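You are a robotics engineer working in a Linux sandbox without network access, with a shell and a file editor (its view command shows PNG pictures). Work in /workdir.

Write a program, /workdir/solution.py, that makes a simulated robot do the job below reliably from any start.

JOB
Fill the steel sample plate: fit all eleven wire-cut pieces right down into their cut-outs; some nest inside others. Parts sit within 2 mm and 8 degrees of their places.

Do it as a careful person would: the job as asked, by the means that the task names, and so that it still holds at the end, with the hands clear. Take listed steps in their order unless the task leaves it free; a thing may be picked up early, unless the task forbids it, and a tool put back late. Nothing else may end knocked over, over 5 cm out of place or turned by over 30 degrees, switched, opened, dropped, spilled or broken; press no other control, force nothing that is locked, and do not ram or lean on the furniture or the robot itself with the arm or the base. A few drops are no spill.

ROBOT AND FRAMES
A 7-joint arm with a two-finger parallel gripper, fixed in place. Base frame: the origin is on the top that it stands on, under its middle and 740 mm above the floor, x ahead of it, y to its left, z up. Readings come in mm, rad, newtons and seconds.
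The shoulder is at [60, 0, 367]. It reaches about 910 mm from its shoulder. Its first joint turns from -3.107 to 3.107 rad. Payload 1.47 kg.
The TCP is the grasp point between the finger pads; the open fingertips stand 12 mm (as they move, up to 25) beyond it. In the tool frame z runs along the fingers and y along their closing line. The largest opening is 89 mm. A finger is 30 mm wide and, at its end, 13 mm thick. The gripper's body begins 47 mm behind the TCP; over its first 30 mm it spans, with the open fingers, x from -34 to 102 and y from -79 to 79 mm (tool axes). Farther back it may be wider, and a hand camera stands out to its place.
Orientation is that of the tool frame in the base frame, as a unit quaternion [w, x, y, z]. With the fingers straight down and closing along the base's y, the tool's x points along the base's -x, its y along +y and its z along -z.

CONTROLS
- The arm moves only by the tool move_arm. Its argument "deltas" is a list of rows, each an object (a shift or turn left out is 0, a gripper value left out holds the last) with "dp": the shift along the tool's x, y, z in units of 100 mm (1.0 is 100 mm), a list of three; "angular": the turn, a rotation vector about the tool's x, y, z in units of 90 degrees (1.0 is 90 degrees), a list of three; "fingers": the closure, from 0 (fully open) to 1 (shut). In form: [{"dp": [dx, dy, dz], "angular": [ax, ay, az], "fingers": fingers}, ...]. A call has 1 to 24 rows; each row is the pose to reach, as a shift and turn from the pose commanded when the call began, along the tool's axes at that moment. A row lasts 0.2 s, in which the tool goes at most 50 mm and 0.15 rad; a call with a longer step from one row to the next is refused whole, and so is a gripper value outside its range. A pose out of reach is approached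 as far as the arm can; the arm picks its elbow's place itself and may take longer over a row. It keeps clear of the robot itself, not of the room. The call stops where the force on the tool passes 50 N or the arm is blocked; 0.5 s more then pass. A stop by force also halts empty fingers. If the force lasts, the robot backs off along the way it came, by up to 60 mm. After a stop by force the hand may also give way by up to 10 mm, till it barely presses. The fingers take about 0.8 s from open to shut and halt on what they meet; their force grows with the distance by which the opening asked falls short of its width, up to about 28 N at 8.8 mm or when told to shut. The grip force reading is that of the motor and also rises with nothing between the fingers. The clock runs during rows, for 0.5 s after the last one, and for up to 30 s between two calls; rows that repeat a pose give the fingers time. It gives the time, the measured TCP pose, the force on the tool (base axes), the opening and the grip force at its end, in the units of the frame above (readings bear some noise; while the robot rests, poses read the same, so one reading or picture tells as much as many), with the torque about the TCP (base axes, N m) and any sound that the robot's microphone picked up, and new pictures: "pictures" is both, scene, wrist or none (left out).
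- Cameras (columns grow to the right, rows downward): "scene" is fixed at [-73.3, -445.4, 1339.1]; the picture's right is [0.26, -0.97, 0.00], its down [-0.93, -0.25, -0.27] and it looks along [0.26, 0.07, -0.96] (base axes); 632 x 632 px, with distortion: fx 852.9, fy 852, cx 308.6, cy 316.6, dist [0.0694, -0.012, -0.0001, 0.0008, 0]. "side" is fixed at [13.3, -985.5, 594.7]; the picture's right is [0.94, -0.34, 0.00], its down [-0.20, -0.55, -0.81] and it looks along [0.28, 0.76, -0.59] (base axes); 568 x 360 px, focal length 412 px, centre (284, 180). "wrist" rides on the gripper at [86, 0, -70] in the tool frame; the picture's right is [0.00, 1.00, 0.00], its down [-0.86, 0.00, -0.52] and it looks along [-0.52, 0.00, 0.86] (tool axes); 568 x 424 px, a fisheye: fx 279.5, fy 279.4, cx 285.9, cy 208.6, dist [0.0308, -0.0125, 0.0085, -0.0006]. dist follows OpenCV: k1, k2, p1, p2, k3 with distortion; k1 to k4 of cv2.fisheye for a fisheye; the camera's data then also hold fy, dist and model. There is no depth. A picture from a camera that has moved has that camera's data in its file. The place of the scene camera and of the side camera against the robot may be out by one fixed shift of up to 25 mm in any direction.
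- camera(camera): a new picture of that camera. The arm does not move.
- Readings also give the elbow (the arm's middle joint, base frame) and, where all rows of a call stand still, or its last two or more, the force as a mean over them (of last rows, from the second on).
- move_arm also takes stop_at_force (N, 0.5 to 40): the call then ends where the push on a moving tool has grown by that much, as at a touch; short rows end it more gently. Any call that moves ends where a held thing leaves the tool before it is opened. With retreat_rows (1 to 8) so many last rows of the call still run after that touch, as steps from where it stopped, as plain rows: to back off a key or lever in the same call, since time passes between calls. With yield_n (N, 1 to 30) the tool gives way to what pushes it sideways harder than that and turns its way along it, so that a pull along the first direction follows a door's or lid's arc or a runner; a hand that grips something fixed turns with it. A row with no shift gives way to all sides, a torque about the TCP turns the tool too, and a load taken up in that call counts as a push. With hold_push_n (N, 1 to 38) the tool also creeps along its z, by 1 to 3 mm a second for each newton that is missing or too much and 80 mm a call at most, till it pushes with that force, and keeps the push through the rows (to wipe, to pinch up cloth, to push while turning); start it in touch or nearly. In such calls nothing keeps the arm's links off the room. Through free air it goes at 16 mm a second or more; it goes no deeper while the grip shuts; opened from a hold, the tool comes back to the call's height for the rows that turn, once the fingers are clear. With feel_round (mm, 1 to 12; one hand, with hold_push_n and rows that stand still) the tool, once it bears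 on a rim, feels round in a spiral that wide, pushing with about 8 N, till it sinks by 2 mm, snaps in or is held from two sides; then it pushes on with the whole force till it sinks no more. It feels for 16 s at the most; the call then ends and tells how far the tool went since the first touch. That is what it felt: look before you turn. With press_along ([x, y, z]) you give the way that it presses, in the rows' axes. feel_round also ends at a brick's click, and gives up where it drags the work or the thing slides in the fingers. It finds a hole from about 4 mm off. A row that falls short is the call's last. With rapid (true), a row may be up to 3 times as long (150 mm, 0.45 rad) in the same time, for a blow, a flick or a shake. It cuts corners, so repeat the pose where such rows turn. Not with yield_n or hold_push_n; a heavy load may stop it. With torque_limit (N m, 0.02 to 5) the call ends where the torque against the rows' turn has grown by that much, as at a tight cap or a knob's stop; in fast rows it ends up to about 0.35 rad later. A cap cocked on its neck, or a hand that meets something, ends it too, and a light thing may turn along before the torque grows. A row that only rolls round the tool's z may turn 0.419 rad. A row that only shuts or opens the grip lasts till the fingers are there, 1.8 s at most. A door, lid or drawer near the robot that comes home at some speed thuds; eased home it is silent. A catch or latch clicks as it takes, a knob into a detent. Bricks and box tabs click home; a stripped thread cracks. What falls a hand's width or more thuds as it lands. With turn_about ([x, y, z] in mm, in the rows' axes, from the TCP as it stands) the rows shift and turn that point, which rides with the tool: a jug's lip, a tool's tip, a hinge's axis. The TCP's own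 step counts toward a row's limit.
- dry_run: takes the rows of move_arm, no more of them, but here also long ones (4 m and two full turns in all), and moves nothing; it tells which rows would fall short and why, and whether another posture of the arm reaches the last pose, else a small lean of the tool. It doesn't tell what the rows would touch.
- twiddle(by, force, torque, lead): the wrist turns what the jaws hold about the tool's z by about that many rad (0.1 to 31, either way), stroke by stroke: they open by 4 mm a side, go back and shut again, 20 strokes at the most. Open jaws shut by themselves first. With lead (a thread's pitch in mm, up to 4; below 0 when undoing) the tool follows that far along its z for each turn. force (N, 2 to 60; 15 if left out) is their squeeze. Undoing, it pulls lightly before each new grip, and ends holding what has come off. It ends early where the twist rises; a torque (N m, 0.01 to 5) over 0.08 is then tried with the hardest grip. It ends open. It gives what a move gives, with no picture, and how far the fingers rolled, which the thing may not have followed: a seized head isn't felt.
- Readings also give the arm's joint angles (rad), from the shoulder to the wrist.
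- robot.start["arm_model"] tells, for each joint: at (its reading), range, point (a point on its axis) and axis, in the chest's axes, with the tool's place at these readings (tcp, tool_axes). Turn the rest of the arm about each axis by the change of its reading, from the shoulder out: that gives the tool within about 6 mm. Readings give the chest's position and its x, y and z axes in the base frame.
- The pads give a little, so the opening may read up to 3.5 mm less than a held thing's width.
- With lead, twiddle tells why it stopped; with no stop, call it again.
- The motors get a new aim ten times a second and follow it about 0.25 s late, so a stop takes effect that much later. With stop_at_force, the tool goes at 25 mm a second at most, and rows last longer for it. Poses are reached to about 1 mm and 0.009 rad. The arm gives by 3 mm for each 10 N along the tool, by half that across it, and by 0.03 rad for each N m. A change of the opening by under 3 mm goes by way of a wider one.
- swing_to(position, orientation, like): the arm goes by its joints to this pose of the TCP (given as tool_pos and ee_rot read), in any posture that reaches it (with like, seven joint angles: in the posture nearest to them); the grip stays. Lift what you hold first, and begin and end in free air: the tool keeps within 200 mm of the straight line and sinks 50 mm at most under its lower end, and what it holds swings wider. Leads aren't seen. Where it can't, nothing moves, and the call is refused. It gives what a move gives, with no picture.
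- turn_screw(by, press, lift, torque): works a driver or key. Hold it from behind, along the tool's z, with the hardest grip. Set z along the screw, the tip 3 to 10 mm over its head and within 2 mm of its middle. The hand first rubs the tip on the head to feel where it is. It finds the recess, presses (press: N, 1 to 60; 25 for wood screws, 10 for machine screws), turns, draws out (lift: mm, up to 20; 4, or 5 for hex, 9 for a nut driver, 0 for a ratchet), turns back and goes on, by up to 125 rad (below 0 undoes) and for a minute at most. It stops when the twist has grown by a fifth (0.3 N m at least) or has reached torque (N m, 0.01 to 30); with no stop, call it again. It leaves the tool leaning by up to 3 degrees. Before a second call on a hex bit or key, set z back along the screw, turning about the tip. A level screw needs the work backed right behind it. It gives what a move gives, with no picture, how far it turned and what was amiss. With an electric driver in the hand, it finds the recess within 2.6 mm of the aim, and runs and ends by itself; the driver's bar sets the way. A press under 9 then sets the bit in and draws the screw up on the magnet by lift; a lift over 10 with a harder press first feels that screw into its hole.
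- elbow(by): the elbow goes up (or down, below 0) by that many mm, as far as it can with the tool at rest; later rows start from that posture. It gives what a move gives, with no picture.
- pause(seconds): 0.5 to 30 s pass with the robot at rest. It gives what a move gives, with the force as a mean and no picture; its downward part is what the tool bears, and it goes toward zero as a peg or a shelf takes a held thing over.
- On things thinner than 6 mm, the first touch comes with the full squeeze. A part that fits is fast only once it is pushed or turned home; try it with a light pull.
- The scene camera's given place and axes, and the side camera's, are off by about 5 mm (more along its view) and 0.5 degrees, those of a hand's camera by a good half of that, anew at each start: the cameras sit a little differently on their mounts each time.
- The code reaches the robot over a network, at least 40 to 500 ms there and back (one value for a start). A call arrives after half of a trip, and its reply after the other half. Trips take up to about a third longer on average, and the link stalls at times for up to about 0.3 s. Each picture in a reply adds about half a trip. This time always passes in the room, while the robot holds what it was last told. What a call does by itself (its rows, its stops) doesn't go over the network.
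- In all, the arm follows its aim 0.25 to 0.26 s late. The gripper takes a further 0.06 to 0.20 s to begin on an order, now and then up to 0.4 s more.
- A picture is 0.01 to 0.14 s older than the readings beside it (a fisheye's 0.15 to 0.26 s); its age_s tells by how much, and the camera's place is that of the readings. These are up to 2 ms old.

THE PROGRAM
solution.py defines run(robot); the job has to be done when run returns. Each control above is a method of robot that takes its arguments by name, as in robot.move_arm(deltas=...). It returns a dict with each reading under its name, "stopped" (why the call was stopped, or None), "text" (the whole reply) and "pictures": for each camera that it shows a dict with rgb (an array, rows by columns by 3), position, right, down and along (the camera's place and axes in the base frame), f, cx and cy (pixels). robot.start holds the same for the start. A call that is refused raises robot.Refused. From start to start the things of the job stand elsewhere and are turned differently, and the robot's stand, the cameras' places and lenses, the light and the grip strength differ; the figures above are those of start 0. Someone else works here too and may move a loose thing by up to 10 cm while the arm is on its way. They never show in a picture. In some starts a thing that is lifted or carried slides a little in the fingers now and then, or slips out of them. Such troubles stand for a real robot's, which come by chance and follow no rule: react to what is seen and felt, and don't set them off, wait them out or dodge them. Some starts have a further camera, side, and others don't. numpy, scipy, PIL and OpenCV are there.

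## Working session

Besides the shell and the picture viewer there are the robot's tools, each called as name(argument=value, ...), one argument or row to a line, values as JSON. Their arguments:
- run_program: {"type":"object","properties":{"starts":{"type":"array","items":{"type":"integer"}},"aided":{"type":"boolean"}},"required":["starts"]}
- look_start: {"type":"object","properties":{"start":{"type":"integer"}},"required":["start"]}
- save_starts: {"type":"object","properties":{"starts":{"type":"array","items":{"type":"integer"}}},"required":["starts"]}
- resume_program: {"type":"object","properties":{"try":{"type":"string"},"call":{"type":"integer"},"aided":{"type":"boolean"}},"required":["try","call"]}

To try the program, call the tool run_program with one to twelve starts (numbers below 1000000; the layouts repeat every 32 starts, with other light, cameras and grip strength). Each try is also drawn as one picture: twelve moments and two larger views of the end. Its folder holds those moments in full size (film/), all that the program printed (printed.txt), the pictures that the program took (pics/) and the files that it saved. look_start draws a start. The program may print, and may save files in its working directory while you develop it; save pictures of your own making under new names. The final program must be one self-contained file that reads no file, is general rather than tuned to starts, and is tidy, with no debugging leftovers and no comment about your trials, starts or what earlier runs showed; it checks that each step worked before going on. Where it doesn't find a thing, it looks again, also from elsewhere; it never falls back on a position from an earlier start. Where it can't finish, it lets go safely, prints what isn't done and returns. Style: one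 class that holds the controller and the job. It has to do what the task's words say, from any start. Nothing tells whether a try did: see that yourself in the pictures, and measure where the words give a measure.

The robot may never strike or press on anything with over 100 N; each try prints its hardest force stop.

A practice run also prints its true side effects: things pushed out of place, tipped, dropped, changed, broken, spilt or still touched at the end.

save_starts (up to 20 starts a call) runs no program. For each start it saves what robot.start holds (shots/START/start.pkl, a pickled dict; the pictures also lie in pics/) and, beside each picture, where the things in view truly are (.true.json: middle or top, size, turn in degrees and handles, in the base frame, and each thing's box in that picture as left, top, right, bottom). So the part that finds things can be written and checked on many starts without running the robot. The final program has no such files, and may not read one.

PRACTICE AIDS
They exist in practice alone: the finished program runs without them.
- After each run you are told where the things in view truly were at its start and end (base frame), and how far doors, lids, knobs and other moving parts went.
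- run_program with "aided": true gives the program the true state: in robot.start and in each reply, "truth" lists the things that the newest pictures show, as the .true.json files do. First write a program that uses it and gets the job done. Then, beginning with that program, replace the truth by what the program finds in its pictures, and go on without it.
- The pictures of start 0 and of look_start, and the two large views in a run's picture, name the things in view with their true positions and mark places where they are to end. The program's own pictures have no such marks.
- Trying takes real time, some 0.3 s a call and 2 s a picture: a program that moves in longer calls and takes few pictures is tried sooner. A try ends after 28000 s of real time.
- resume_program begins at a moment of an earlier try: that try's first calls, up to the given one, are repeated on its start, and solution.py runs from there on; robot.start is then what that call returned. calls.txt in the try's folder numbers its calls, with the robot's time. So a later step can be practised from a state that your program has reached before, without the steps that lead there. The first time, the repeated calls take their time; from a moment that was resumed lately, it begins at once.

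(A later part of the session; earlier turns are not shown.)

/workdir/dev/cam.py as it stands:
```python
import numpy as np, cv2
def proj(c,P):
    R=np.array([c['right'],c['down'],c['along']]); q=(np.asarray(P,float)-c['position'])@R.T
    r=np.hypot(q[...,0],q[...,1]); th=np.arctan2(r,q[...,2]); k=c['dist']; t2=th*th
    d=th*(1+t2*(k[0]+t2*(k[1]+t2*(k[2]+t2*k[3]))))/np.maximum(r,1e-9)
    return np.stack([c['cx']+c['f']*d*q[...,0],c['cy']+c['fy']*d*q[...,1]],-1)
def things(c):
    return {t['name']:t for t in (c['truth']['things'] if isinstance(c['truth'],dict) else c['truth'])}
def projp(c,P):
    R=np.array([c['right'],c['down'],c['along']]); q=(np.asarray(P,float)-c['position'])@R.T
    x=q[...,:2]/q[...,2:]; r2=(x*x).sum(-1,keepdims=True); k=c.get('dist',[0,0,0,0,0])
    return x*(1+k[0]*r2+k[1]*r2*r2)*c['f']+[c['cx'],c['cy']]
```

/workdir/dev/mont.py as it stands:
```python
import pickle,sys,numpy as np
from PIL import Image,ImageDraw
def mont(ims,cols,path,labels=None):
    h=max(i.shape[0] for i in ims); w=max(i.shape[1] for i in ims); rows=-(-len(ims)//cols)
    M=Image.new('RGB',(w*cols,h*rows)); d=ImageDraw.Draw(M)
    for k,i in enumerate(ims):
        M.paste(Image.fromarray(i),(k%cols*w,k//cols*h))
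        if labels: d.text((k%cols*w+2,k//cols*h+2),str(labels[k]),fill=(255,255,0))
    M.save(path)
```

```bash
cd /workdir && sed -n 1,330p src/50_ctrl.py
```

```text
# ---------------------------------------------------------------- the job


class PlateFiller:
    """Controller and job.  A step that doesn't work out raises RuntimeError with what was seen or felt."""

    def __init__(self, robot):
        self.robot = robot
        self.reading = robot.start
        self.arm = {key: np.array(value, float) for key, value in robot.start["arm_model"].items()}
        self.mount = np.eye(4)          # error of the hand camera's mount
        self.bias = np.zeros(3)         # tool place by the pictures less that by the readings
        self.aim = self.tool()          # the pose last commanded
        self.plate = self.board = None
        self.fixtures = []              # boxes (pose, half size) that the hand keeps off
        self.poses = {}                 # of the pieces, as last seen or held
        self.astray = set(KIT)          # pieces that have to be sought
        self.seated = set()
        self.held = None                # the hold in force: name, width, grasp (tool in the piece's frame), origin

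    # ------------------------------------------------------------ arm

    def tool(self):
        w, x, y, z = self.reading["ee_rot"]
        return make_pose(self.reading["tool_pos"] + self.bias, Rotation.from_quat([x, y, z, w]).as_matrix())

    def joints(self):
        return np.array(self.reading["joint angles"], float)

    def forward(self, joints):
        """Tool pose, and a point on each joint's axis with its direction."""
        turns = Rotation.from_rotvec(unit(self.arm["axis"]) * (joints - self.arm["at"])[:, None]).as_matrix()
        turn, shift = np.eye(3), SHOULDER * UP
        points, axes = [], []
        for joint, point, axis in zip(turns, self.arm["point"], self.arm["axis"]):
            points.append(turn @ point + shift)
            axes.append(turn @ axis)
            shift = shift + turn @ (point - joint @ point)
            turn = turn @ joint
        pose = make_pose(turn @ self.arm["tcp"] + shift, turn @ self.arm["tool_axes"].T)
        return pose, np.array(points), np.array(axes)

    def solve(self, pose, near=None):
        """Joint angles for a tool pose with the elbow up, clear of their limits, or None."""
        if near is None:
            bearing = np.arctan2(*(pose[:2, 3] - 100 * pose[:2, 2] - SHOULDER[:2])[::-1])
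            near = np.array([bearing, 0.4, 0, 2.3, 0, 0.5, wrap(bearing - yaw_of(pose))])
        low, high = self.arm["range"].T + np.array([[0.25] * 3 + [0.05] + [0.25] * 3]) * [[1], [-1]]
        joints = np.array(near, float)
        for k in range(40):
            joints = np.clip(joints, low, high)
            now, points, axes = self.forward(joints)
            error = np.r_[pose[:3, 3] - now[:3, 3], 300 * turn_of(pose @ inverse(now))]
            if k > 8 and np.linalg.norm(error) < 0.5:
                return joints if abs(joints[2]) < 0.8 and joints[1] > -0.7 else None
            jacobian = np.r_[np.cross(axes, now[:3, 3] - points).T, 300 * axes.T]
            rest = np.array([0, 0, 30, 0, 6, 0, 0]) * (1 if k < 8 else 0.05)
            step = np.linalg.solve(jacobian.T @ jacobian + np.diag(rest ** 2 + 4),
                                   jacobian.T @ error - rest ** 2 * joints)
            joints = joints + step * min(1, 0.4 / np.abs(step).max())
        return None

    def take(self, reading):
        """Take in a reply, and make sure that a held piece is still between the fingers."""
        self.reading = reading
        if self.held:
            name = self.held.name
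            self.poses[name] = self.tool() @ inverse(self.held.grasp)
            if reading["width"] < self.held.width - 6:
                self.held, self.aim = None, self.tool()
                raise RuntimeError("it slipped out of the fingers")

    def send(self, poses, opening=None, **options):
        """One call of move_arm through poses; returns whether it ran to its end."""
        rows = []
        for pose in poses:
            step = inverse(self.aim) @ pose
            rows.append({"dp": (step[:3, 3] / 100).tolist(), "angular": (turn_of(step) / (np.pi / 2)).tolist()})
            if opening is not None:
                rows[-1]["fingers"] = float(np.clip(1 - opening / FULL_OPENING, 0, 1))
        self.take(self.robot.move_arm(deltas=rows, **options))
        miss = inverse(poses[-1]) @ self.tool()
        arrived = (not self.reading["stopped"] and np.linalg.norm(miss[:3, 3]) < 6
                   and np.linalg.norm(turn_of(miss)) < 0.04)
        self.aim = poses[-1] if arrived else self.tool()
        return arrived

    def follow(self, poses, opening=None, **options):
        return all(self.send(poses[k:k + 24], opening, **options) for k in range(0, len(poses), 24))

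    def move(self, pose, step=35.0, opening=None, **options):
        """Straight move in rows of step mm."""
        shift, turn = pose[:3, 3] - self.aim[:3, 3], turn_of(inverse(self.aim) @ pose)
        count = int(max(np.linalg.norm(shift) / step, np.linalg.norm(turn) / 0.13)) + 1
        return self.follow([shifted(self.aim, shift * k / count) @ make_pose(turn=turn * k / count)
                            for k in range(1, count + 1)], opening, **options)

    def set_opening(self, opening):
        self.send([self.aim], opening)

    def swing(self, pose, joints):
        x, y, z, w = Rotation.from_matrix(pose[:3, :3]).as_quat().tolist()
        self.take(self.robot.swing_to(position=(pose[:3, 3] - self.bias).tolist(),
                                      orientation=[w, x, y, z], like=joints.tolist()))
        self.aim = self.tool() if self.reading["stopped"] else pose
        return not self.reading["stopped"]

    def load(self):
        """Points of the hand and of what it holds, in the tool frame."""
        cloud = hand_cloud(round(self.reading["width"]))
        if not self.held:
            return cloud
        return np.r_[cloud, apply(inverse(self.held.grasp), prism_of(self.held.name).corners)]

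    def back_off(self):
        if not self.move(backed_off(self.aim, self.load()), step=15):
            raise RuntimeError(f"the hand didn't come up ({self.reading['stopped']})")

    def travel(self, pose):
        """Go from one pose above the pieces to another; a held piece stays low if it can."""
        joints = self.solve(pose)
        if joints is None:
            raise RuntimeError("no posture reaches the pose")
        load = self.load()

        def path():
            return [shifted(row, UP * max(0, CLEAR_Z - lowest(row, load)))
                    for row in route(self.aim, pose, 25 if self.held else 40)]

        near = self.held or np.abs(joints - self.joints()).max() < 0.6
        if near and stand_gap(path(), load) > min(15, stand_gap([self.aim, pose], load) - 1) and self.follow(path()):
            return
        self.move(raised(self.aim))
        joints = self.solve(raised(pose), joints)
        if joints is None or not self.swing(raised(pose), joints) or not self.follow(path()):
            raise RuntimeError(f"the arm fell short ({self.reading['stopped']})")

    # ------------------------------------------------------------ looking

    def look(self):
        """A picture from the hand camera at rest; its place also corrects the aim and the readings."""
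        self.take(self.robot.pause(seconds=0.5))
        picture = self.robot.camera(camera="wrist")["pictures"]["wrist"]
        view = make_view(picture, self.mount, self.reading["width"])
        self.bias = self.bias + 0.5 * (view.hand[:3, 3] - self.tool()[:3, 3])
        miss = inverse(self.aim) @ view.hand
        self.aim = self.aim @ make_pose(0.5 * miss[:3, 3], 0.5 * turn_of(miss))
        return view

    def look_at(self, target, distance, turn=0.0, slant=0.0):
        """A view of a point from about that distance, slant from the vertical and turn from outboard."""
        for change in np.radians((0, 10, -10, 20, -20, 30, 40, 50)):
            for extra in (0, 30, 60, 100):
                pose = viewing_pose(target, distance + extra, bearing_of(target) + turn, slant + change)
                if (lowest(pose, self.load()) > CLEAR_Z and stand_gap([pose], self.load()) > 25
                        and self.solve(pose) is not None and self.solve(raised(pose)) is not None):
                    self.travel(pose)
                    return [self.look()]
        return []

    def look_round(self, target, distance):
        return sum((self.look_at(target, distance, *way) for way in ((-0.7, 0.6), (0, 0.05), (0.7, 0.6))), [])

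    def look_round_plate(self, plate):
        ways = ((-1.6, 0.3, 35), (-0.5, 0.6, -35), (0.7, 0.3, -35), (2.0, 0.45, 35))
        return sum((self.look_at(apply(plate, (x, 0, 6)), 150, turn, slant) for turn, slant, x in ways), [])

    def sight_plate(self):
        """Rough pose of the plate from the fixed camera, with the arm moved aside where it hides it."""
        best, score = find_plate(make_view(self.robot.camera(camera="scene")["pictures"]["scene"]))
        bearing = bearing_of(self.aim[:3, 3])
        for aside in sorted((-0.9, 0.0, 0.9), key=lambda b: abs(abs(b - bearing) - 1.0)):
            if score > 0.6:
                break
            self.travel(hand_down(SHOULDER + (330 * np.cos(aside), 330 * np.sin(aside), -100), aside))
            seen = find_plate(make_view(self.robot.camera(camera="scene")["pictures"]["scene"]))
            best, score = max((best, score), seen, find_plate(self.look()), key=lambda found: found[1])
        return best

    def calibrate(self):
        """Fit the plate's pose and the hand camera's mount together, from views all round the plate."""
        views = self.look_at(self.sight_plate()[:3, 3], 230)
        plate, score = find_plate(views[0]) if views else (None, 0)
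        if score < 0.5:
            raise RuntimeError("the plate wasn't found")
        views += self.look_round_plate(plate)
        fit = fit_pose(PLATE, plate, views, (12, 8, 5, 3, 2, 2), FLAT, mount=self.mount)
        if fit.quality < 0.45:
            raise RuntimeError("the plate's edges don't fit the pictures")
        self.plate, self.mount = fit.pose, fit.mount
        self.board = self.plate @ make_pose((*BOARD_ON_PLATE, BOARD_Z / 2 - self.plate[2, 3]))
        return views

    def survey(self, margin):
        """Look over the board and the table round it, and find every piece that isn't seated."""
        spots = [apply(self.board, (x * (0.8 + margin / 400), y * (35 + margin), 17))
                 for y, xs in ((-1, SURVEY_X), (1, SURVEY_X[::-1])) for x in xs]
        views = sum((self.look_at(spot, 220) for spot in [self.plate[:3, 3]] + spots), [])
        self.board = fit_pose(BOARD, self.board, views, (8, 4, 2), FLAT).pose
        self.fixtures = [(make_pose((0, 0, TABLE_Z - 50)), (2000, 2000, 50)), (STAND[0], STAND[1] + 6),
                         (self.board, (*BOARD_HALF + 1, BOARD_Z / 2)),
                         (self.plate, (*PLATE_HALF + 1, POCKET_DEPTH / 2))]
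        grid = apply(self.board, with_z(ground_grid(-BOARD_HALF - margin, BOARD_HALF + margin, 3), 0))[..., :2]
        self.recognise([name for name in KIT if name not in self.seated], views, grid)

    # ------------------------------------------------------------ finding pieces

    def others(self, name, point, reach=90.0):
        """Prisms and poses of the plate and the other known pieces near a point."""
        solids = [(PLATE, self.plate)] + [(prism_of(other), pose) for other, pose in self.poses.items()
                                          if other != name and other not in self.astray]
        return [(prism, pose) for prism, pose in solids if np.linalg.norm(pose[:3, 3] - point) < reach + prism.radius]

    def plate_gap(self, points):
        """Level distance of points from the plate."""
        return box_distance(points, self.plate, (*PLATE_HALF, 1000))

    def has_room(self, name, pose):
        """Whether a piece could be at a pose, with nothing else there."""
        core = apply(pose, 0.75 * prism_of(name).first)
        filled = (core[:, 2] < TABLE_Z) | (box_distance(core, self.board, (*BOARD_HALF, BOARD_Z / 2)) < 0)
        for prism, other in self.others(name, pose[:3, 3], 40):
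            filled |= inside(prism, apply(inverse(other), core))
        return filled.mean() < 0.05

    def identify(self, name, views, spots, upright):
        """The best fit of a piece at one of the spots, or None."""
        best = None
        for spot in spots:
            near, others = best_views(views, spot, 4), self.others(name, spot)
            floors = (TABLE_Z, BOARD_Z) if self.plate_gap(spot) > 10 else (BOARD_Z, *FLOOR_Z + np.r_[0, 10, 22, 32])
            for guess in guess_poses(name, spot, near[:3], floors, upright, 2 if upright else 6) if near else ():
                fit = fit_pose(prism_of(name), guess, near, (5, 3, 2), FLAT if upright else FREE, others)
                if (fit.quality > (0.6 if upright else 0.5) and (not best or fit.support > best.support)
                        and self.has_room(name, fit.pose)):
                    best = fit
            if best and best.quality > 0.7:
                break
        return best

    def spots_of(self, name, views, grid):
        """Where to try a piece: where its material shows, and for a grey one on the plate where it was last."""
        if KIT[name][3] not in ("steel", "black"):
            return list(find_spots(name, views, grid, BOARD_Z)[:5]) + list(find_spots(name, views, grid, PLATE_Z)[:1])
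        hidden = [apply(self.plate, np.r_[PLATE.corners, PLATE.corners - 6 * UP] * (1.02, 1.03, 1)),
                  apply(STAND[0], box_points(-STAND[1], STAND[1], 60))]
        spots = list(find_spots(name, views, grid, BOARD_Z, hidden)[:5])
        if name in self.poses:
            round_it = self.poses[name][:2, 3] + ground_grid((-54, -54), (54, 54), 18).reshape(-1, 2)
            round_it = with_z(round_it[np.argsort(np.linalg.norm(round_it - round_it.mean(0), axis=1))], PLATE_Z + 10)
            spots += list(round_it[self.plate_gap(round_it) < 25][:37])
        return spots

    def recognise(self, names, views, grid):
        """Find pieces in views of a stretch of ground: first those that stand upright, then the rest."""
        self.astray |= set(names)
        spots = {name: self.spots_of(name, views, grid) for name in names}
        for upright in (True, False):
            waiting = [name for name in names if name in self.astray]
            while waiting:
                taken = [self.poses[other][:2, 3] for other in set(KIT) - self.astray - self.seated]
                fits = {name: self.identify(name, views, [
                    spot for spot in spots[name] if all(np.linalg.norm(spot[:2] - at) > 12 for at in taken)], upright)
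                    for name in waiting}
                waiting = sorted((name for name in waiting if fits[name]), key=lambda name: -fits[name].quality)
                # Where two are fitted to the same thing, the worse fit is sought again.
                for name in waiting:
                    if self.has_room(name, fits[name].pose):
                        self.note(name, fits[name].pose)
                waiting = [name for name in waiting if name in self.astray]

    def note(self, name, pose):
        """Record a pose, with the piece's top taken as the end that points up, or the way it toppled."""
        last = self.poses.get(name)
        if tilt_of(pose) < 1.0:
            top = UP
        elif last is None:
            local = apply(inverse(self.board), pose[:3, 3])[:2]
            top = self.board[:3, :2] @ (local - np.clip(local, 20 - BOARD_HALF, BOARD_HALF - 20))
        else:
            top = last[:3, 2] if tilt_of(last) > 0.7 else (pose[:3, 3] - last[:3, 3]) * (1, 1, 0)
        self.poses[name] = pose if pose[:3, 2] @ top >= 0 else pose @ make_pose(turn=(0, np.pi, 0))
        self.astray.discard(name)

    def seek(self, name):
        """Look for a piece round its last place, then everywhere."""
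        if name in self.poses:
            last = self.poses[name][:2, 3]
            views = self.look_round(with_z(last, PLATE_Z), 190)
            self.recognise([name], views, ground_grid(last - 140, last + 140, 3))
        for margin in (80, 200):
            if name in self.astray:
                self.survey(margin)
        if name in self.astray:
            raise RuntimeError("it wasn't found")

    def inspect(self, name):
        """Take a piece's pose afresh from close views all round it."""
        pose = self.poses[name]
        views = self.look_round(pose[:3, 3], 140)
        fit = self.identify(name, views, [pose[:3, 3]], False)
        if not fit:
            raise RuntimeError("it doesn't show where it was")
        self.note(name, fit.pose)

    def is_seated(self, name, views):
        seat = self.seat(name)
        fit = fit_pose(prism_of(name), seat, views, (4, 3, 2), (300, 300, 0, 1e4, 1e4, 1e4),
                       self.others(name, seat[:3, 3]))
        return fit.quality > 0.45 and abs(fit.pose[2, 3] - seat[2, 3]) < 1.5

    # ------------------------------------------------------------ planning

    def seat(self, name):
        """The pose where a piece belongs."""
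        height, (host, at) = KIT[name][1], KIT[name][4:]
        while host != "plate":
            host, at = KIT[host][4:]
        return self.plate @ make_pose((*at, FLOOR_Z + height / 2 - self.plate[2, 3]))

    def obstacles(self, name):
        return np.concatenate([apply(pose, np.r_[prism.first, prism.second])
                               for prism, pose in self.others(name, self.plate[:3, 3], np.inf)])

    def room(self, tool, width, play, points):
        """Least distance from anything, up to 10 mm, of a hand that comes down to a pose and grips or lets go."""
        above = backed_off(tool, hand_cloud(round(width)))
        between = shifted(tool, (above[:3, 3] - tool[:3, 3]) / 2)
        gap = 10.0
        for pose, opening in ((tool, width + play), (tool, width), (between, width + play), (above, width + play)):
```

```bash
cd /workdir && sed -n 331,800p src/50_ctrl.py; cat dev/trace.py
```

```text
            cloud = apply(pose, hand_cloud(round(opening)))
            gap = min(gap, hand_gap(pose, opening, points), *(box_distance(cloud, *box).min() for box in self.fixtures))
            if gap < 0:
                break
        return gap

    def reaches(self, tool, width):
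        """Whether the arm can come down to a pose in one posture."""
        joints = self.solve(tool)
        above = backed_off(tool, hand_cloud(round(width)))
        return joints is not None and all(self.solve(pose, joints) is not None for pose in (above, raised(above)))

    def free_spots(self, name, points):
        """A few clear places on the board, well within reach."""
        spots = apply(self.board, with_z(ground_grid(40 - BOARD_HALF, BOARD_HALF - 40, 20), 5)).reshape(-1, 3)
        gaps = np.minimum(np.linalg.norm(spots[:, None, :2] - points[::5, :2], axis=2).min(1), self.plate_gap(spots))
        merit = (np.minimum(gaps, 70) - 0.2 * np.maximum(np.abs(reach_of(spots) - 400), 90)
                 - 0.02 * np.linalg.norm(spots - self.poses[name][:3, 3], axis=1))
        chosen = []
        for k in np.argsort(-merit):
            if gaps[k] > prism_of(name).radius + 12 and all(np.linalg.norm(spots[k] - spot) > 50 for spot in chosen):
                chosen.append(spots[k])
        return chosen[:5]

    def goals(self, name, step, grasp, spots):
        """Poses to which a step may bring a piece: its seats, or spots on the board, upright or still lying."""
        if step == "seat":
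            fold = min(KIT[name][2], 12)
            return [self.seat(name) @ make_pose(turn=(0, 0, 2 * np.pi * k / fold)) for k in range(fold)]
        if step == "stand":
            pitch = np.clip(np.arctan2(grasp[2, 0], -grasp[2, 2]), *PITCH_RANGE)
            lie, turns = hand_down(UP, 0, pitch) @ inverse(grasp), (0, 0.8, -0.8, 1.6, -1.6, 2.4, -2.4)
        else:
            lie = self.poses[name]
            turns = np.array([0, 0.8, -0.8]) + np.pi - np.arctan2(lie[1, 2], lie[0, 2])
        lie = make_pose(turn=lie[:3, :3])
        lie[2, 3] = -lowest(lie, prism_of(name).corners)
        return [make_pose(spot, (0, 0, bearing_of(spot) + turn)) @ lie for spot in spots for turn in turns]

    def grips(self, name, allowed, merit, points):
        """For each attitude in which the arm can come to a piece, its best grasp with room: score, index, play."""
        grasps, attitudes = grasps_of(name), {}
        tools = self.poses[name] @ grasps.poses
        for k in np.flatnonzero(allowed)[np.argsort(-merit[allowed])]:
            attitudes.setdefault(tuple(np.round(tools[k, :3, :2].ravel(), 2)), []).append(k)
        for members in attitudes.values():
            if not self.reaches(tools[members[0]], grasps.width[members[0]]):
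                continue
            best = (-np.inf,)
            for play, k in product(APPROACH_PLAYS, members):
                if merit[k] + 0.3 * play + 2 > best[0] + 0.5:
                    gap = self.room(tools[k], grasps.width[k], play, points)
                    if gap > 1.2:
                        best = max(best, (merit[k] + 0.3 * play + 0.5 * min(gap, 4), k, play))
            if best[0] > -np.inf:
                yield best

    def plan(self, name):
        """The next step with a piece: into its seat if a grasp allows it, else upright or turned on the board."""
        piece, grasps, points = self.poses[name], grasps_of(name), self.obstacles(name)
        tools, corners = piece @ grasps.poses, prism_of(name).corners
        usable = ((tools[:, 2, 2] < -0.5) & (np.abs(tools[:, 2, 1]) < 0.53)
                  & (tip_height(tools, grasps.width) > lowest(piece, corners) + 1))
        unrighted = np.abs(grasps.pitch - np.clip(grasps.pitch, *PITCH_RANGE))
        merit = grasps.merit + 3 * tools[:, 2, 2] ** 2 - 0.1 * roll_of(tools) ** 2
        spots = self.free_spots(name, points)
        for step, allowed, cost in (
                ("seat", grasps.direct, 0),
                ("stand", (unrighted < 0.25) & (tip_height(grasps.poses, grasps.width) > corners[:, 2].min() + 2),
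                 8 * unrighted),
                ("turn", tilt_of(piece) > 0.7, 0)):
            options = []
            for score, k, play in self.grips(name, usable & allowed, merit - cost, points):
                grasp, width, ranked = grasps.poses[k], grasps.width[k], []
                for number, goal in enumerate(self.goals(name, step, grasp, spots)):
                    gap, roll = self.room(goal @ grasp, width, RELEASE_PLAY, points), roll_of(goal @ grasp)
                    if gap > 1:
                        merit_there = 0.5 * min(gap, 5) - 0.5 * abs(roll - roll_of(tools[k])) - 0.1 * roll ** 2
                        ranked.append(Record(name=name, step=step, grasp=grasp, width=width, play=play, goal=goal,
                                             score=score + merit_there - 0.02 * number))
                ranked.sort(key=lambda option: -option.score)
                options += islice((option for option in ranked if self.reaches(option.goal @ grasp, width)), 1)
                if len(options) == 8:
                    break
            if options:
                return max(options, key=lambda option: option.score)
        return None

    # ------------------------------------------------------------ handling

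    def pick(self, plan):
        name, opening = plan.name, plan.width + plan.play
        piece = self.poses[name]
        self.set_opening(opening)
        self.travel(backed_off(piece @ plan.grasp, self.load()))
        fit = fit_pose(prism_of(name), piece, [self.look()], (6, 4, 3, 2), FLAT if tilt_of(piece) < 0.02 else SLIDING,
                       self.others(name, piece[:3, 3]))
        if fit.quality < 0.5 or pose_gap(name, fit.pose, piece) > 4:
            raise RuntimeError("it doesn't show where it was")
        self.poses[name] = fit.pose
        tool = fit.pose @ plan.grasp
        self.move(backed_off(tool, self.load()))
        if not self.move(tool, step=4, stop_at_force=6) and self.tool()[2, 3] > tool[2, 3] + 3:
            raise RuntimeError("the fingers met something on their way down")
        self.set_opening(0)
        if not -4 < self.reading["width"] - plan.width < 2:
            self.set_opening(opening)
            raise RuntimeError("the fingers didn't close to its width")
        miss = inverse(tool) @ self.tool()
        grasp = plan.grasp @ make_pose(miss[:3, 3] * (1, 0, 1), turn_of(miss) * (0, 1, 0))
        self.held = Record(name=name, width=plan.width, grasp=grasp, origin=fit.pose)
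        self.back_off()

    def sense_grasp(self, view):
        """See how the held piece sits between the pads."""
        local = Record(**{**vars(view), "pose": inverse(view.hand) @ view.pose})
        prism, piece = prism_of(self.held.name), inverse(self.held.grasp)
        fit = fit_pose(prism, piece, [local], (4, 3, 2, 2), SLIDING)
        slid = max((fit_pose(prism, shifted(piece, UP * down), [local], (6, 4, 3, 2), PINCHED) for down in (0, 4)),
                   key=lambda found: found.support)
        if slid.quality > fit.quality + 0.15:
            fit = slid
        if fit.quality < 0.45:
            raise RuntimeError("it doesn't sit in the fingers as it was gripped")
        self.held.grasp = inverse(fit.pose)

    def let_go(self):
        name, width = self.held.name, self.reading["width"]
        self.held = None
        self.set_opening(width + RELEASE_PLAY)
        self.back_off()

    def set_down(self, goal):
        """Lower the held piece until something bears it, and leave it there."""
        tool = goal @ self.held.grasp
        self.travel(backed_off(tool, self.load()))
        if self.move(shifted(tool, 5 * UP), step=4, stop_at_force=5):
            self.move(shifted(tool, -3 * UP), step=1.2, stop_at_force=4)
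        self.let_go()

    def insert(self, name, seat):
        """Bring the held piece over its cut-out, line it up by sight, and feel it down to the floor."""
        host = KIT[name][4]
        depth = (PLATE_Z - FLOOR_Z) if host == "plate" else KIT[host][1]
        self.travel(backed_off(seat @ self.held.grasp, self.load()))
        for twist in np.radians((0, 0, 3, -3)):
            self.move(shifted(seat @ self.held.grasp, (depth + 8) * UP), step=4, stop_at_force=6)
            view = self.look()
            self.sense_grasp(view)
            plate = fit_pose(PLATE, self.plate, [view], (4, 3, 2), SLIDING, self.others(None, seat[:3, 3])[1:])
            tool = shifted(seat, plate.pose[:3, 3] - self.plate[:3, 3]) @ make_pose(turn=(0, 0, twist)) @ self.held.grasp
            self.move(shifted(tool, (depth + 3) * UP), step=3)
            self.move(shifted(tool, -3 * UP), step=1.5, stop_at_force=8)
            if self.tool()[2, 3] > tool[2, 3] + 1:
                self.send([self.aim] * 3, hold_push_n=12, feel_round=3)
            if self.tool()[2, 3] < tool[2, 3] + 4:
                self.let_go()
                if not self.is_seated(name, [self.look()]):
                    raise RuntimeError("it doesn't show right down in its cut-out")
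                self.poses[name] = seat
                self.seated.add(name)
                return
        raise RuntimeError("it didn't go into its cut-out")

    def recover(self, name):
        """After a failed step: put back what the hand holds, and get clear."""
        self.astray.add(name)
        self.back_off()
        if self.held:
            self.set_down(self.held.origin)

    def work_on(self, name):
        """Take steps with a piece until it is seated, or there is none that could be taken."""
        for _ in range(6):
            try:
                if name in self.astray:
                    self.seek(name)
                if tilt_of(self.poses[name]) > 0.02:
                    self.inspect(name)
                plan = self.plan(name)
                if not plan:
                    print(f"{name}: no room to grip it")
                    return
                self.pick(plan)
                if plan.step == "seat":
                    return self.insert(name, plan.goal)
                self.set_down(plan.goal)
                self.astray.add(name)
            except (RuntimeError, self.robot.Refused) as trouble:
                print(f"{name}: {trouble}")
                self.recover(name)

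    def fill(self):
        self.calibrate()
        self.survey(80)
        for _ in range(3):
            for name in KIT:
                if name not in self.seated and KIT[name][4] in self.seated | {"plate"}:
                    self.work_on(name)
            views = self.look_round_plate(self.plate)
            for name in [name for name in self.seated if not self.is_seated(name, views)]:
                print(f"{name}: no longer shows right down in its cut-out")
                self.seated.remove(name)
                self.astray.add(name)
            if len(self.seated) == len(KIT):
                break
        self.move(raised(self.aim))


def run(robot):
    PlateFiller(robot).fill()


import pickle,time,traceback,builtins
np.set_printoptions(precision=2,suppress=True,linewidth=250)
_run=run
def run(robot):
    out=open('trace.txt','w'); truth={}; S=Record(calls=0,t=0,pics=0,c=None); saved=[]; t0=time.time()
    def log(*a): builtins.print('%d %.0f'%(S.calls,S.t),*a,file=out,flush=True)
    def pr(*a): log('!!',*a); builtins.print('[%d]'%S.calls,*a)
    globals()['print']=pr
    class R:
        start=robot.start; Refused=robot.Refused
        def __getattr__(s,n):
            f=getattr(robot,n)
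            def g(**k):
                S.calls+=1; r=f(**k); S.t=r.get('t',S.t)
                if 'truth' in r and n=='camera': truth.update({x['name']:x for x in r['truth']})
                if n=='camera': S.pics+=1
                if n in('move_arm','swing_to') and (r['stopped'] or 'stop_at_force' in k or 'feel_round' in k):
                    log('   ',n,{a:b for a,b in k.items() if a not in('deltas','position','orientation','like')},len(k.get('deltas',())),'z',r['tool_pos'][2],'F',r['wrist_force'],'w',r['width'],str(r['stopped'])[:150])
                return r
            return g
    def tr(n):
        t=truth.get(n); return '' if t is None else 'truth %s yaw %s tilt %s'%(t['centre'],t['yaw'],t['tilt'])
    def ps(P): return '%s yaw %.0f tilt %.1f'%(P[:3,3],np.degrees(yaw_of(P)),np.degrees(np.arccos(np.clip(P[2,2],-1,1))))
    def pack(v): d=dict(vars(v)); d['rgb']=cv2.imencode('.png',d['rgb'].astype(np.uint8))[1]; d['maps']={}; d['valid']=cv2.imencode('.png',d['valid'])[1]; return d
    def keep(tag,c,name,views,**k): saved.append(dict(tag=tag,call=S.calls,name=name,views=[pack(v) for v in views],poses=dict(c.poses),astray=set(c.astray),seated=set(c.seated),plate=c.plate,board=c.board,fixtures=c.fixtures,truth=dict(truth),**k))
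    def hook(m,before=None,after=None):
        f=getattr(PlateFiller,m)
        def g(c,*a,**k):
            b=before(c,*a,**k) if before else None
            r=f(c,*a,**k)
            if after: after(c,r,b,*a,**k)
            return r
        setattr(PlateFiller,m,g)
    hook('calibrate',after=lambda c,r,b:log('plate',ps(c.plate),c.mount[:3,3],turn_of(c.mount)*1e3))
    hook('recognise',lambda c,n,v,g:keep('recognise',c,n,v,grid=g[::len(g)-1,::g.shape[1]-1]),lambda c,r,b,n,v,g:log('recognise',n if len(n)<3 else len(n),'astray',c.astray))
    hook('note',after=lambda c,r,b,n,p:log('  note',n,ps(c.poses[n]),tr(n)))
    hook('seek',lambda c,n:log('seek',n))
    hook('plan',lambda c,n:keep('plan',c,n,[]),lambda c,p,b,n:log('PLAN',n,p and '%s w%.1f play %d pick tilt %.0f roll %.1f -> tilt %.0f roll %.1f goal %s'%(p.step,p.width,p.play,np.degrees(tilt_of(c.poses[n]@p.grasp)),roll_of(c.poses[n]@p.grasp),np.degrees(tilt_of(p.goal@p.grasp)),roll_of(p.goal@p.grasp),ps(p.goal))))
    hook('pick',after=lambda c,r,b,p:log('  picked w',c.reading['width'],'F',c.reading['grasp_force'],ps(c.held.origin)))
    def sb(c,v): keep('sense',c,c.held.name,[v],grasp=c.held.grasp); return inverse(c.held.grasp)
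    hook('sense_grasp',sb,lambda c,r,b,v:log('  sensed',inverse(c.held.grasp)[:3,3]-b[:3,3],np.degrees(turn_of(inverse(c.held.grasp)@inverse(b))),'q%.2f'%S.q[0],'q%.2f'%max(S.q[1:]),'|',ps(v.hand@inverse(c.held.grasp)),tr(c.held.name),'j',c.joints()))
    hook('let_go',lambda c:log('  let go',ps(c.poses[c.held.name]),'F',c.reading['wrist_force']))
    hook('is_seated',lambda c,n,v:keep('seated',c,n,v) if len(v)==1 or n=='gear' else 0,lambda c,r,b,n,v:log('  seated',n,r,'q%.2f'%S.fit.quality,S.fit.pose[:3,3]-c.seat(n)[:3,3],tr(n)))
    hook('swing',lambda c,p,j:c.held and log('  swing with load'))
    fp=fit_pose; S.q=[]
    def fit2(prism,pose,views,*a,**k):
        r=fp(prism,pose,views,*a,**k); S.fit=r; S.q=(S.q+[r.quality])[-3:]
        if prism is PLATE and len(views)==1: log('  plate shift',r.pose[:2,3]-pose[:2,3],'q%.2f'%r.quality)
        return r
    globals()['fit_pose']=fit2
    try: _run(R())
    except Exception: pr(traceback.format_exc()[-600:])
    finally:
        log('END real %.0f'%(time.time()-t0),'pics',S.pics); pickle.dump(saved,open('saved.pkl','wb'))
```

View /workdir/start0/pics/000_scene.png

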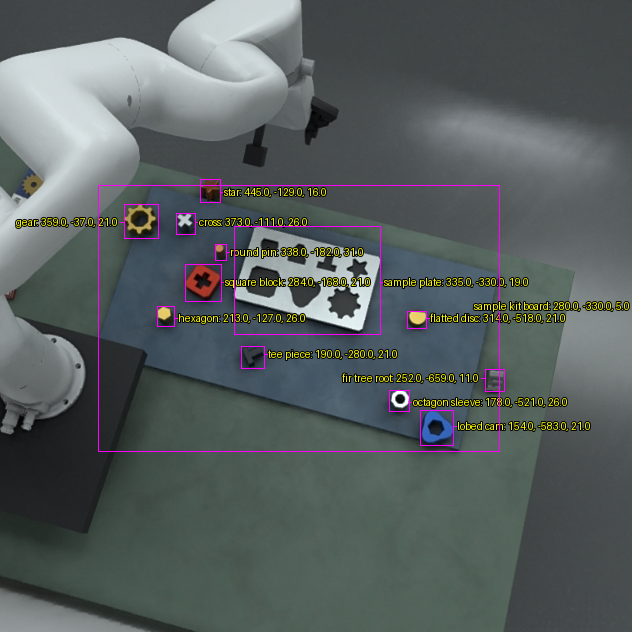

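```bash
cd /workdir && ls runs runs/010_start11 && cat dev/core.py dev/t7.py dev/ins.py dev/layouts.py && python3 dev/layouts.py | cut -c1-220
```

```text
runs:
002_start1
004_start0
005_start0
006_start0
007_start0
008_start15
008_start20
008_start6
008_start7
009_start10
009_start11
009_start13
009_start16
009_start21
009_start22
009_start24
009_start27
009_start28
009_start31
009_start32
009_start4
010_start0
010_start1
010_start11
010_start4
011_start1
011_start20
011_start28
011_start7

runs/010_start11:
calls.txt
film
film.png
pics
printed.txt
saved.pkl
solution.py
trace.txt
import glob
for _f in sorted(glob.glob('/workdir/src/*.py')): exec(compile(open(_f).read(),_f,'exec'))
import pickle,sys,time,json
sys.path.insert(0,'/workdir/dev')
from mont import mont
from cam import things
np.set_printoptions(precision=2,suppress=True,linewidth=200)
def draw(view,prism,pose,size=None,zoom=3,pad=12):
    pts=project(view,apply(pose,prism.corners)); c=(pts.min(0)+pts.max(0))/2; s=size or int(np.ptp(pts,axis=0).max()+2*pad)
    z=zoom if size else zoom*100/s
    M=np.array([[z,0,-z*(c[0]-s/2)],[0,z,-z*(c[1]-s/2)]]); n=int(round(s*z))
    im=cv2.warpAffine(view.rgb*(0.6+0.4*view.valid[...,None]),M,(n,n),flags=cv2.INTER_CUBIC); im=(255*(np.clip(im,0,255)/255)**.7).astype(np.uint8)
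    seen=visible_edges(prism,apply(inverse(pose),view.pose[:3,3]))
    for u in project(view,apply(pose,(prism.first+prism.second)[seen]/2)):
        q=M@np.r_[u,1]; cv2.circle(im,(int(round(q[0])),int(round(q[1]))),1,(0,255,0),-1)
    return im
def bbox_mid(name): o=KIT[name][0]; return np.r_[(o.min(0)+o.max(0))/2,0]
def true_pose(t):
    P=make_pose(t['centre'],(0,0,np.radians(t['yaw']))); return P@make_pose(-bbox_mid(t['name']))
def load(path):
    d=pickle.load(open(path,'rb')); V=[]
    for x in d['views']:
        v=Record(**x); v.rgb=v.rgb.astype(np.float32); v.pose=v.given@d['mount']; V.append(v)
    return Record(views=V,plate=d['plate'],mount=d['mount'],truth=V[-1].truth,survey=[v for v in V if v.tag=='survey'],cal=[v for v in V if v.tag=='cal'])
LOGS=sorted(glob.glob('/workdir/runs/00[89]_*/log.pkl'),key=lambda p:int(p.split('start')[1].split('/')[0]))
def gam(im,g=.7): return (255*(np.clip(im,0,255)/255)**g).astype(np.uint8)
from core import *
import os
start=pickle.load(open('/workdir/shots/0/start.pkl','rb'))
class R: pass
R.start=start
for f in LOGS[int(sys.argv[1])::2]:
    D=load(f); c=PlateFiller(R); c.plate=D.plate; c.board=c.plate @ make_pose((*BOARD_ON_PLATE, BOARD_Z / 2 - c.plate[2, 3]))
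    cache=f.replace('log.pkl','world.pkl')
    if os.path.exists(cache): c.board,c.fixtures,c.poses,c.astray=pickle.load(open(cache,'rb'))
    else:
        V=D.cal[:1]+D.survey; it=iter([[v] for v in V]+[[]]*5); c.look_at=lambda *a:next(it); c.survey(80)
        for n in KIT:
            vs=[v for v in D.views if v.tag==n]
            if vs and n in c.poses: c.look_round=lambda *a:vs; c.inspect(n)
        pickle.dump((c.board,c.fixtures,c.poses,c.astray),open(cache,'wb'))
    print(f.split('/')[-2],'astray',c.astray)
    for n in KIT:
        if n in c.astray: continue
        T=D.truth[n]; grasps_of(n)
        t=time.time(); p=c.plan(n); t=time.time()-t
        if p is None: print('   ',n,'NO PLAN',T['tilt'],'%.1fs'%t); continue
        a=c.poses[n]@p.grasp; b=p.goal@p.grasp
        if p.step!='seat' or t>2 or p.play<8:
            print('    %-14s tilt %d/%d %s w%.1f p%d sc%.1f pick tilt %.0f roll %.1f -> tilt %.0f roll %.1f goal tilt %.0f r%.0f  %.1fs'%(n,T['tilt'],np.degrees(tilt_of(c.poses[n])),p.step,p.width,p.play,p.score,np.degrees(tilt_of(a)),roll_of(a),np.degrees(tilt_of(b)),roll_of(b),np.degrees(tilt_of(p.goal)),reach_of(b[:3,3]),t))
import sys,re,glob
for f in sys.argv[1:]:
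    print(f); name=None; row=''
    for l in open(f+'/trace.txt'):
        if 'PLAN' in l: name=l.split('PLAN ')[1][:10]
        if 'sensed' in l:
            if row: print(row)
            m=re.search(r'sensed (\[.*?\]) (\[.*?\]) (q\S+ q\S+)',l); row='  %s %-10s %s %s %s'%(l.split()[0],name,re.sub(' +',' ',m[1]),'' if '0. -0' in m[2] or '0.  0' in m[2] else m[2],m[3])
        if 'plate shift' in l: row+=' pl'+re.sub(' +',' ',l.split('shift')[1].strip())
        if row and ("'stop_at_force': 8" in l or 'feel_round' in l):
            m=re.search(r'z (\S+) F (\[.*?\]) w \S+ (.*)',l); row+=' | %s z%s %s%s'%('feel' if 'feel_r' in l else 'down',m[1],m[2] if max(abs(x) for x in eval(m[2]))>4 else '','' if m[3]=='None' else '*')
        if row and 'seated' in l: row+=' => '+re.sub(' +',' ',re.search(r'(True|False).*?\]',l)[0]); print(row); row=''
        if row and '!!' in l: print(row,l.split('!!')[1].strip()); row=''
import json,glob,numpy as np
for s in range(32):
    T={}
    for s2 in (s,s+32):
      for f in glob.glob(f'/workdir/shots/{s2}/pics/*.true.json'):
        t=json.load(open(f)); t=t['things'] if isinstance(t,dict) else t
        for x in t: T[x['name']]=x
    p=T.get('sample plate')
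    if p is None:
        b=T.get('sample kit board'); 
        if b is None: print(s,'none',list(T)); continue
        a=np.radians(b['yaw']); p={'yaw':b['yaw'],'centre':np.array(b['centre'])-55*np.array([-np.sin(a),np.cos(a),0])}
    out=[]
    for n,x in T.items():
        if n in('sample plate','sample kit board') or 'centre' not in x or 'case' in n: continue
        c=np.array(x['centre']); a=np.radians(p['yaw']); d=c[:2]-p['centre'][:2]; l=np.array([np.cos(a)*d[0]+np.sin(a)*d[1],-np.sin(a)*d[0]+np.cos(a)*d[1]-55])
        r=np.hypot(c[0]-60,c[1])
        if x.get('tilt',0)>2 or r<200 or x['foot_top_z'][0]!=10: 
            out.append(f"{n.split()[-1]}:t{x['tilt']:.0f} z{c[2]:.0f} ({l[0]:.0f},{l[1]:.0f}) r{r:.0f}")
    print(s,np.round(p['centre'][:2]),p['yaw'],len(T),'; '.join(out))
0 [ 335. -330.] 90.0 13 star:t23 z16 (201,-165) r406; root:t90 z11 (-329,28) r686; hexagon:t0 z26 (203,67) r199
1 [335. 270.] 90.0 13 gear:t0 z11 (328,28) r628; cam:t19 z20 (-305,6) r217; star:t24 z16 (141,-163) r562; root:t0 z21 (-212,107) r127
2 [335.  70.] 90.0 15 cam:t15 z17 (-319,-47) r365; block:t18 z18 (-310,125) r258; star:t0 z21 (18,58) r184; disc:t27 z16 (-290,-163) r442; hexagon:t0 z16 (334,-60) r492
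3 [330. 335.] 180.0 13 gear:t21 z19 (307,-91) r373; cam:t16 z17 (-159,-166) r619; star:t26 z16 (143,-163) r461; root:t28 z19 (-261,-156) r687
4 [335.  70.] 90.0 14 gear:t0 z11 (330,-36) r475; cam:t16 z16 (-269,171) r205; block:t0 z11 (-336,-82) r402; star:t28 z16 (125,-161) r428; piece:t0 z21 (54,72) r193; root:t0 z21 (-191,62) r199; sleeve:t90 z14 (-165,-177)
5 [ 335. -330.] 90.0 13 gear:t18 z18 (310,-23) r244; block:t0 z11 (-248,180) r579; star:t27 z17 (101,-160) r444; root:t0 z11 (-330,86) r673; disc:t0 z11 (-318,-49) r702
6 [470.   4.] 135.0 14 cam:t15 z16 (-158,170) r451; disc:t0 z11 (-313,-12) r650; hexagon:t90 z11 (320,-171) r410; pin:t0 z21 (175,-163) r416
7 [335. 270.] 90.0 15 gear:t0 z11 (329,43) r625; star:t26 z18 (202,-159) r605; root:t0 z11 (-331,1) r227; sleeve:t0 z26 (-269,116) r104; pin:t0 z21 (63,-158) r504
8 [335. 170.] 90.0 15 gear:t13 z17 (319,34) r523; block:t16 z18 (-309,-153) r398; star:t0 z11 (57,-174) r455; root:t28 z14 (-315,-60) r315; disc:t0 z11 (-314,49) r224; pin:t0 z21 (146,-182) r511
9 none ['gear', 'lobed cam', 'square block', 'star', 'tee piece', 'fir tree root', 'flatted disc', 'octagon sleeve', 'hexagon', 'cross', 'round pin', 'blue parts case', 'red parts case']
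10 [ 335. -130.] 90.0 13 gear:t13 z17 (319,49) r255; block:t0 z11 (-206,188) r338; piece:t0 z21 (96,55) r168; root:t90 z11 (-331,-42) r530; hexagon:t0 z16 (200,-171) r397; pin:t0 z21 (164,-179) r400
11 [330. 335.] -180.0 12 cam:t15 z15 (-324,-84) r697; pin:t90 z7 (77,-167) r487
12 [335.  70.] 90.0 13 gear:t17 z18 (313,56) r417; cam:t16 z17 (-315,148) r255; block:t14 z17 (-317,36) r308; piece:t0 z21 (40,54) r199
13 [470.   4.] 135.0 13 gear:t0 z21 (235,85) r161; star:t0 z11 (326,-71) r311; disc:t90 z11 (-285,-175) r705; sleeve:t0 z16 (-252,165) r544
14 [470.   4.] 135.0 14 block:t16 z17 (-21,-166) r508; star:t0 z21 (237,55) r190; root:t24 z16 (-221,162) r514; disc:t0 z11 (-330,-83) r695; pin:t0 z21 (81,-163) r451
15 [335. 270.] 90.0 13 cam:t0 z21 (-299,88) r135; disc:t90 z12 (-188,-178) r406; cross:t90 z13 (338,-108) r691
16 [330. 335.] 180.0 13 cam:t16 z15 (-326,-0) r658; disc:t90 z11 (-324,131) r612; pin:t0 z21 (325,-93) r377
17 [ 335. -130.] 90.0 13 cam:t15 z16 (-107,-170) r456; block:t0 z11 (-168,183) r300; piece:t0 z21 (47,48) r191; cross:t0 z16 (321,-25) r311
18 [335. 270.] 90.0 13 gear:t0 z11 (333,19) r636; block:t21 z18 (-301,-154) r375; star:t23 z17 (81,-163) r520; root:t0 z21 (-172,76) r174; sleeve:t0 z16 (-324,10) r217; pin:t0 z21 (200,-175) r614
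19 [330. 335.] -180.0 14 gear:t0 z11 (332,-23) r309; cam:t0 z11 (-331,-45) r683; block:t0 z11 (-263,178) r543; root:t0 z11 (-329,62) r637
20 [330. 335.] -180.0 14 gear:t16 z18 (227,-163) r445; block:t0 z11 (-340,-61) r699; star:t0 z11 (-107,-174) r590; root:t90 z11 (-326,158) r608; disc:t0 z11 (-231,169) r513; sleeve:t0 z16 (-328,26) r650; hexagon:t90 z11 
21 none ['gear', 'lobed cam', 'square block', 'star', 'tee piece', 'fir tree root', 'flatted disc', 'octagon sleeve', 'hexagon', 'cross', 'round pin', 'blue parts case', 'red parts case', 'brown mailer left inner wall', 
22 [364. 110.] 135.0 13 cam:t15 z17 (-272,168) r415; block:t0 z11 (-332,38) r510; root:t0 z11 (-322,-66) r550; hexagon:t90 z11 (125,-170) r408; cross:t90 z14 (333,43) r276
23 [ 335. -330.] 90.0 13 cam:t20 z19 (-209,-158) r658; block:t0 z11 (-236,187) r567; sleeve:t0 z16 (-339,66) r686
24 [470.   4.] 135.0 13 star:t0 z11 (91,-170) r453; disc:t90 z11 (-193,173) r484; cross:t0 z16 (-35,-172) r522; pin:t0 z21 (332,14) r228
25 [470.   4.] 135.0 13 gear:t0 z21 (285,42) r196; cam:t0 z11 (-187,190) r476; star:t27 z18 (298,-159) r397; root:t0 z11 (-323,8) r652
26 [470.   4.] 135.0 14 gear:t12 z16 (326,14) r228; cam:t0 z11 (-338,-55) r690; star:t24 z16 (149,-163) r424; root:t25 z18 (-279,159) r572; disc:t0 z11 (-327,142) r622
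27 [ 335. -330.] 90.0 13 cam:t17 z16 (-81,-171) r567; disc:t0 z11 (-331,74) r677; cross:t90 z14 (48,-177) r487
28 [335. -30.] 90.0 13 cam:t0 z11 (-335,11) r421; star:t0 z11 (103,-169) r396; disc:t90 z11 (-273,-174) r497; cross:t0 z16 (330,-99) r438; pin:t0 z21 (324,-47) r397
29 [470.   4.] 135.0 13 block:t13 z17 (-320,146) r614; root:t0 z11 (-202,188) r491; hexagon:t0 z16 (156,-165) r424
30 [335.  70.] 90.0 13 block:t0 z11 (-333,106) r287; star:t20 z15 (256,-169) r508; disc:t0 z11 (-337,-68) r393; sleeve:t0 z16 (61,-172) r413; cross:t0 z16 (130,-171) r439
31 [ 335. -330.] 90.0 14 cam:t22 z17 (-312,-12) r683; star:t27 z17 (39,-161) r479; root:t0 z11 (-218,189) r549; disc:t90 z11 (-45,-170) r541; hexagon:t90 z11 (106,-177) r456; cross:t0 z16 (326,-54) r274
```

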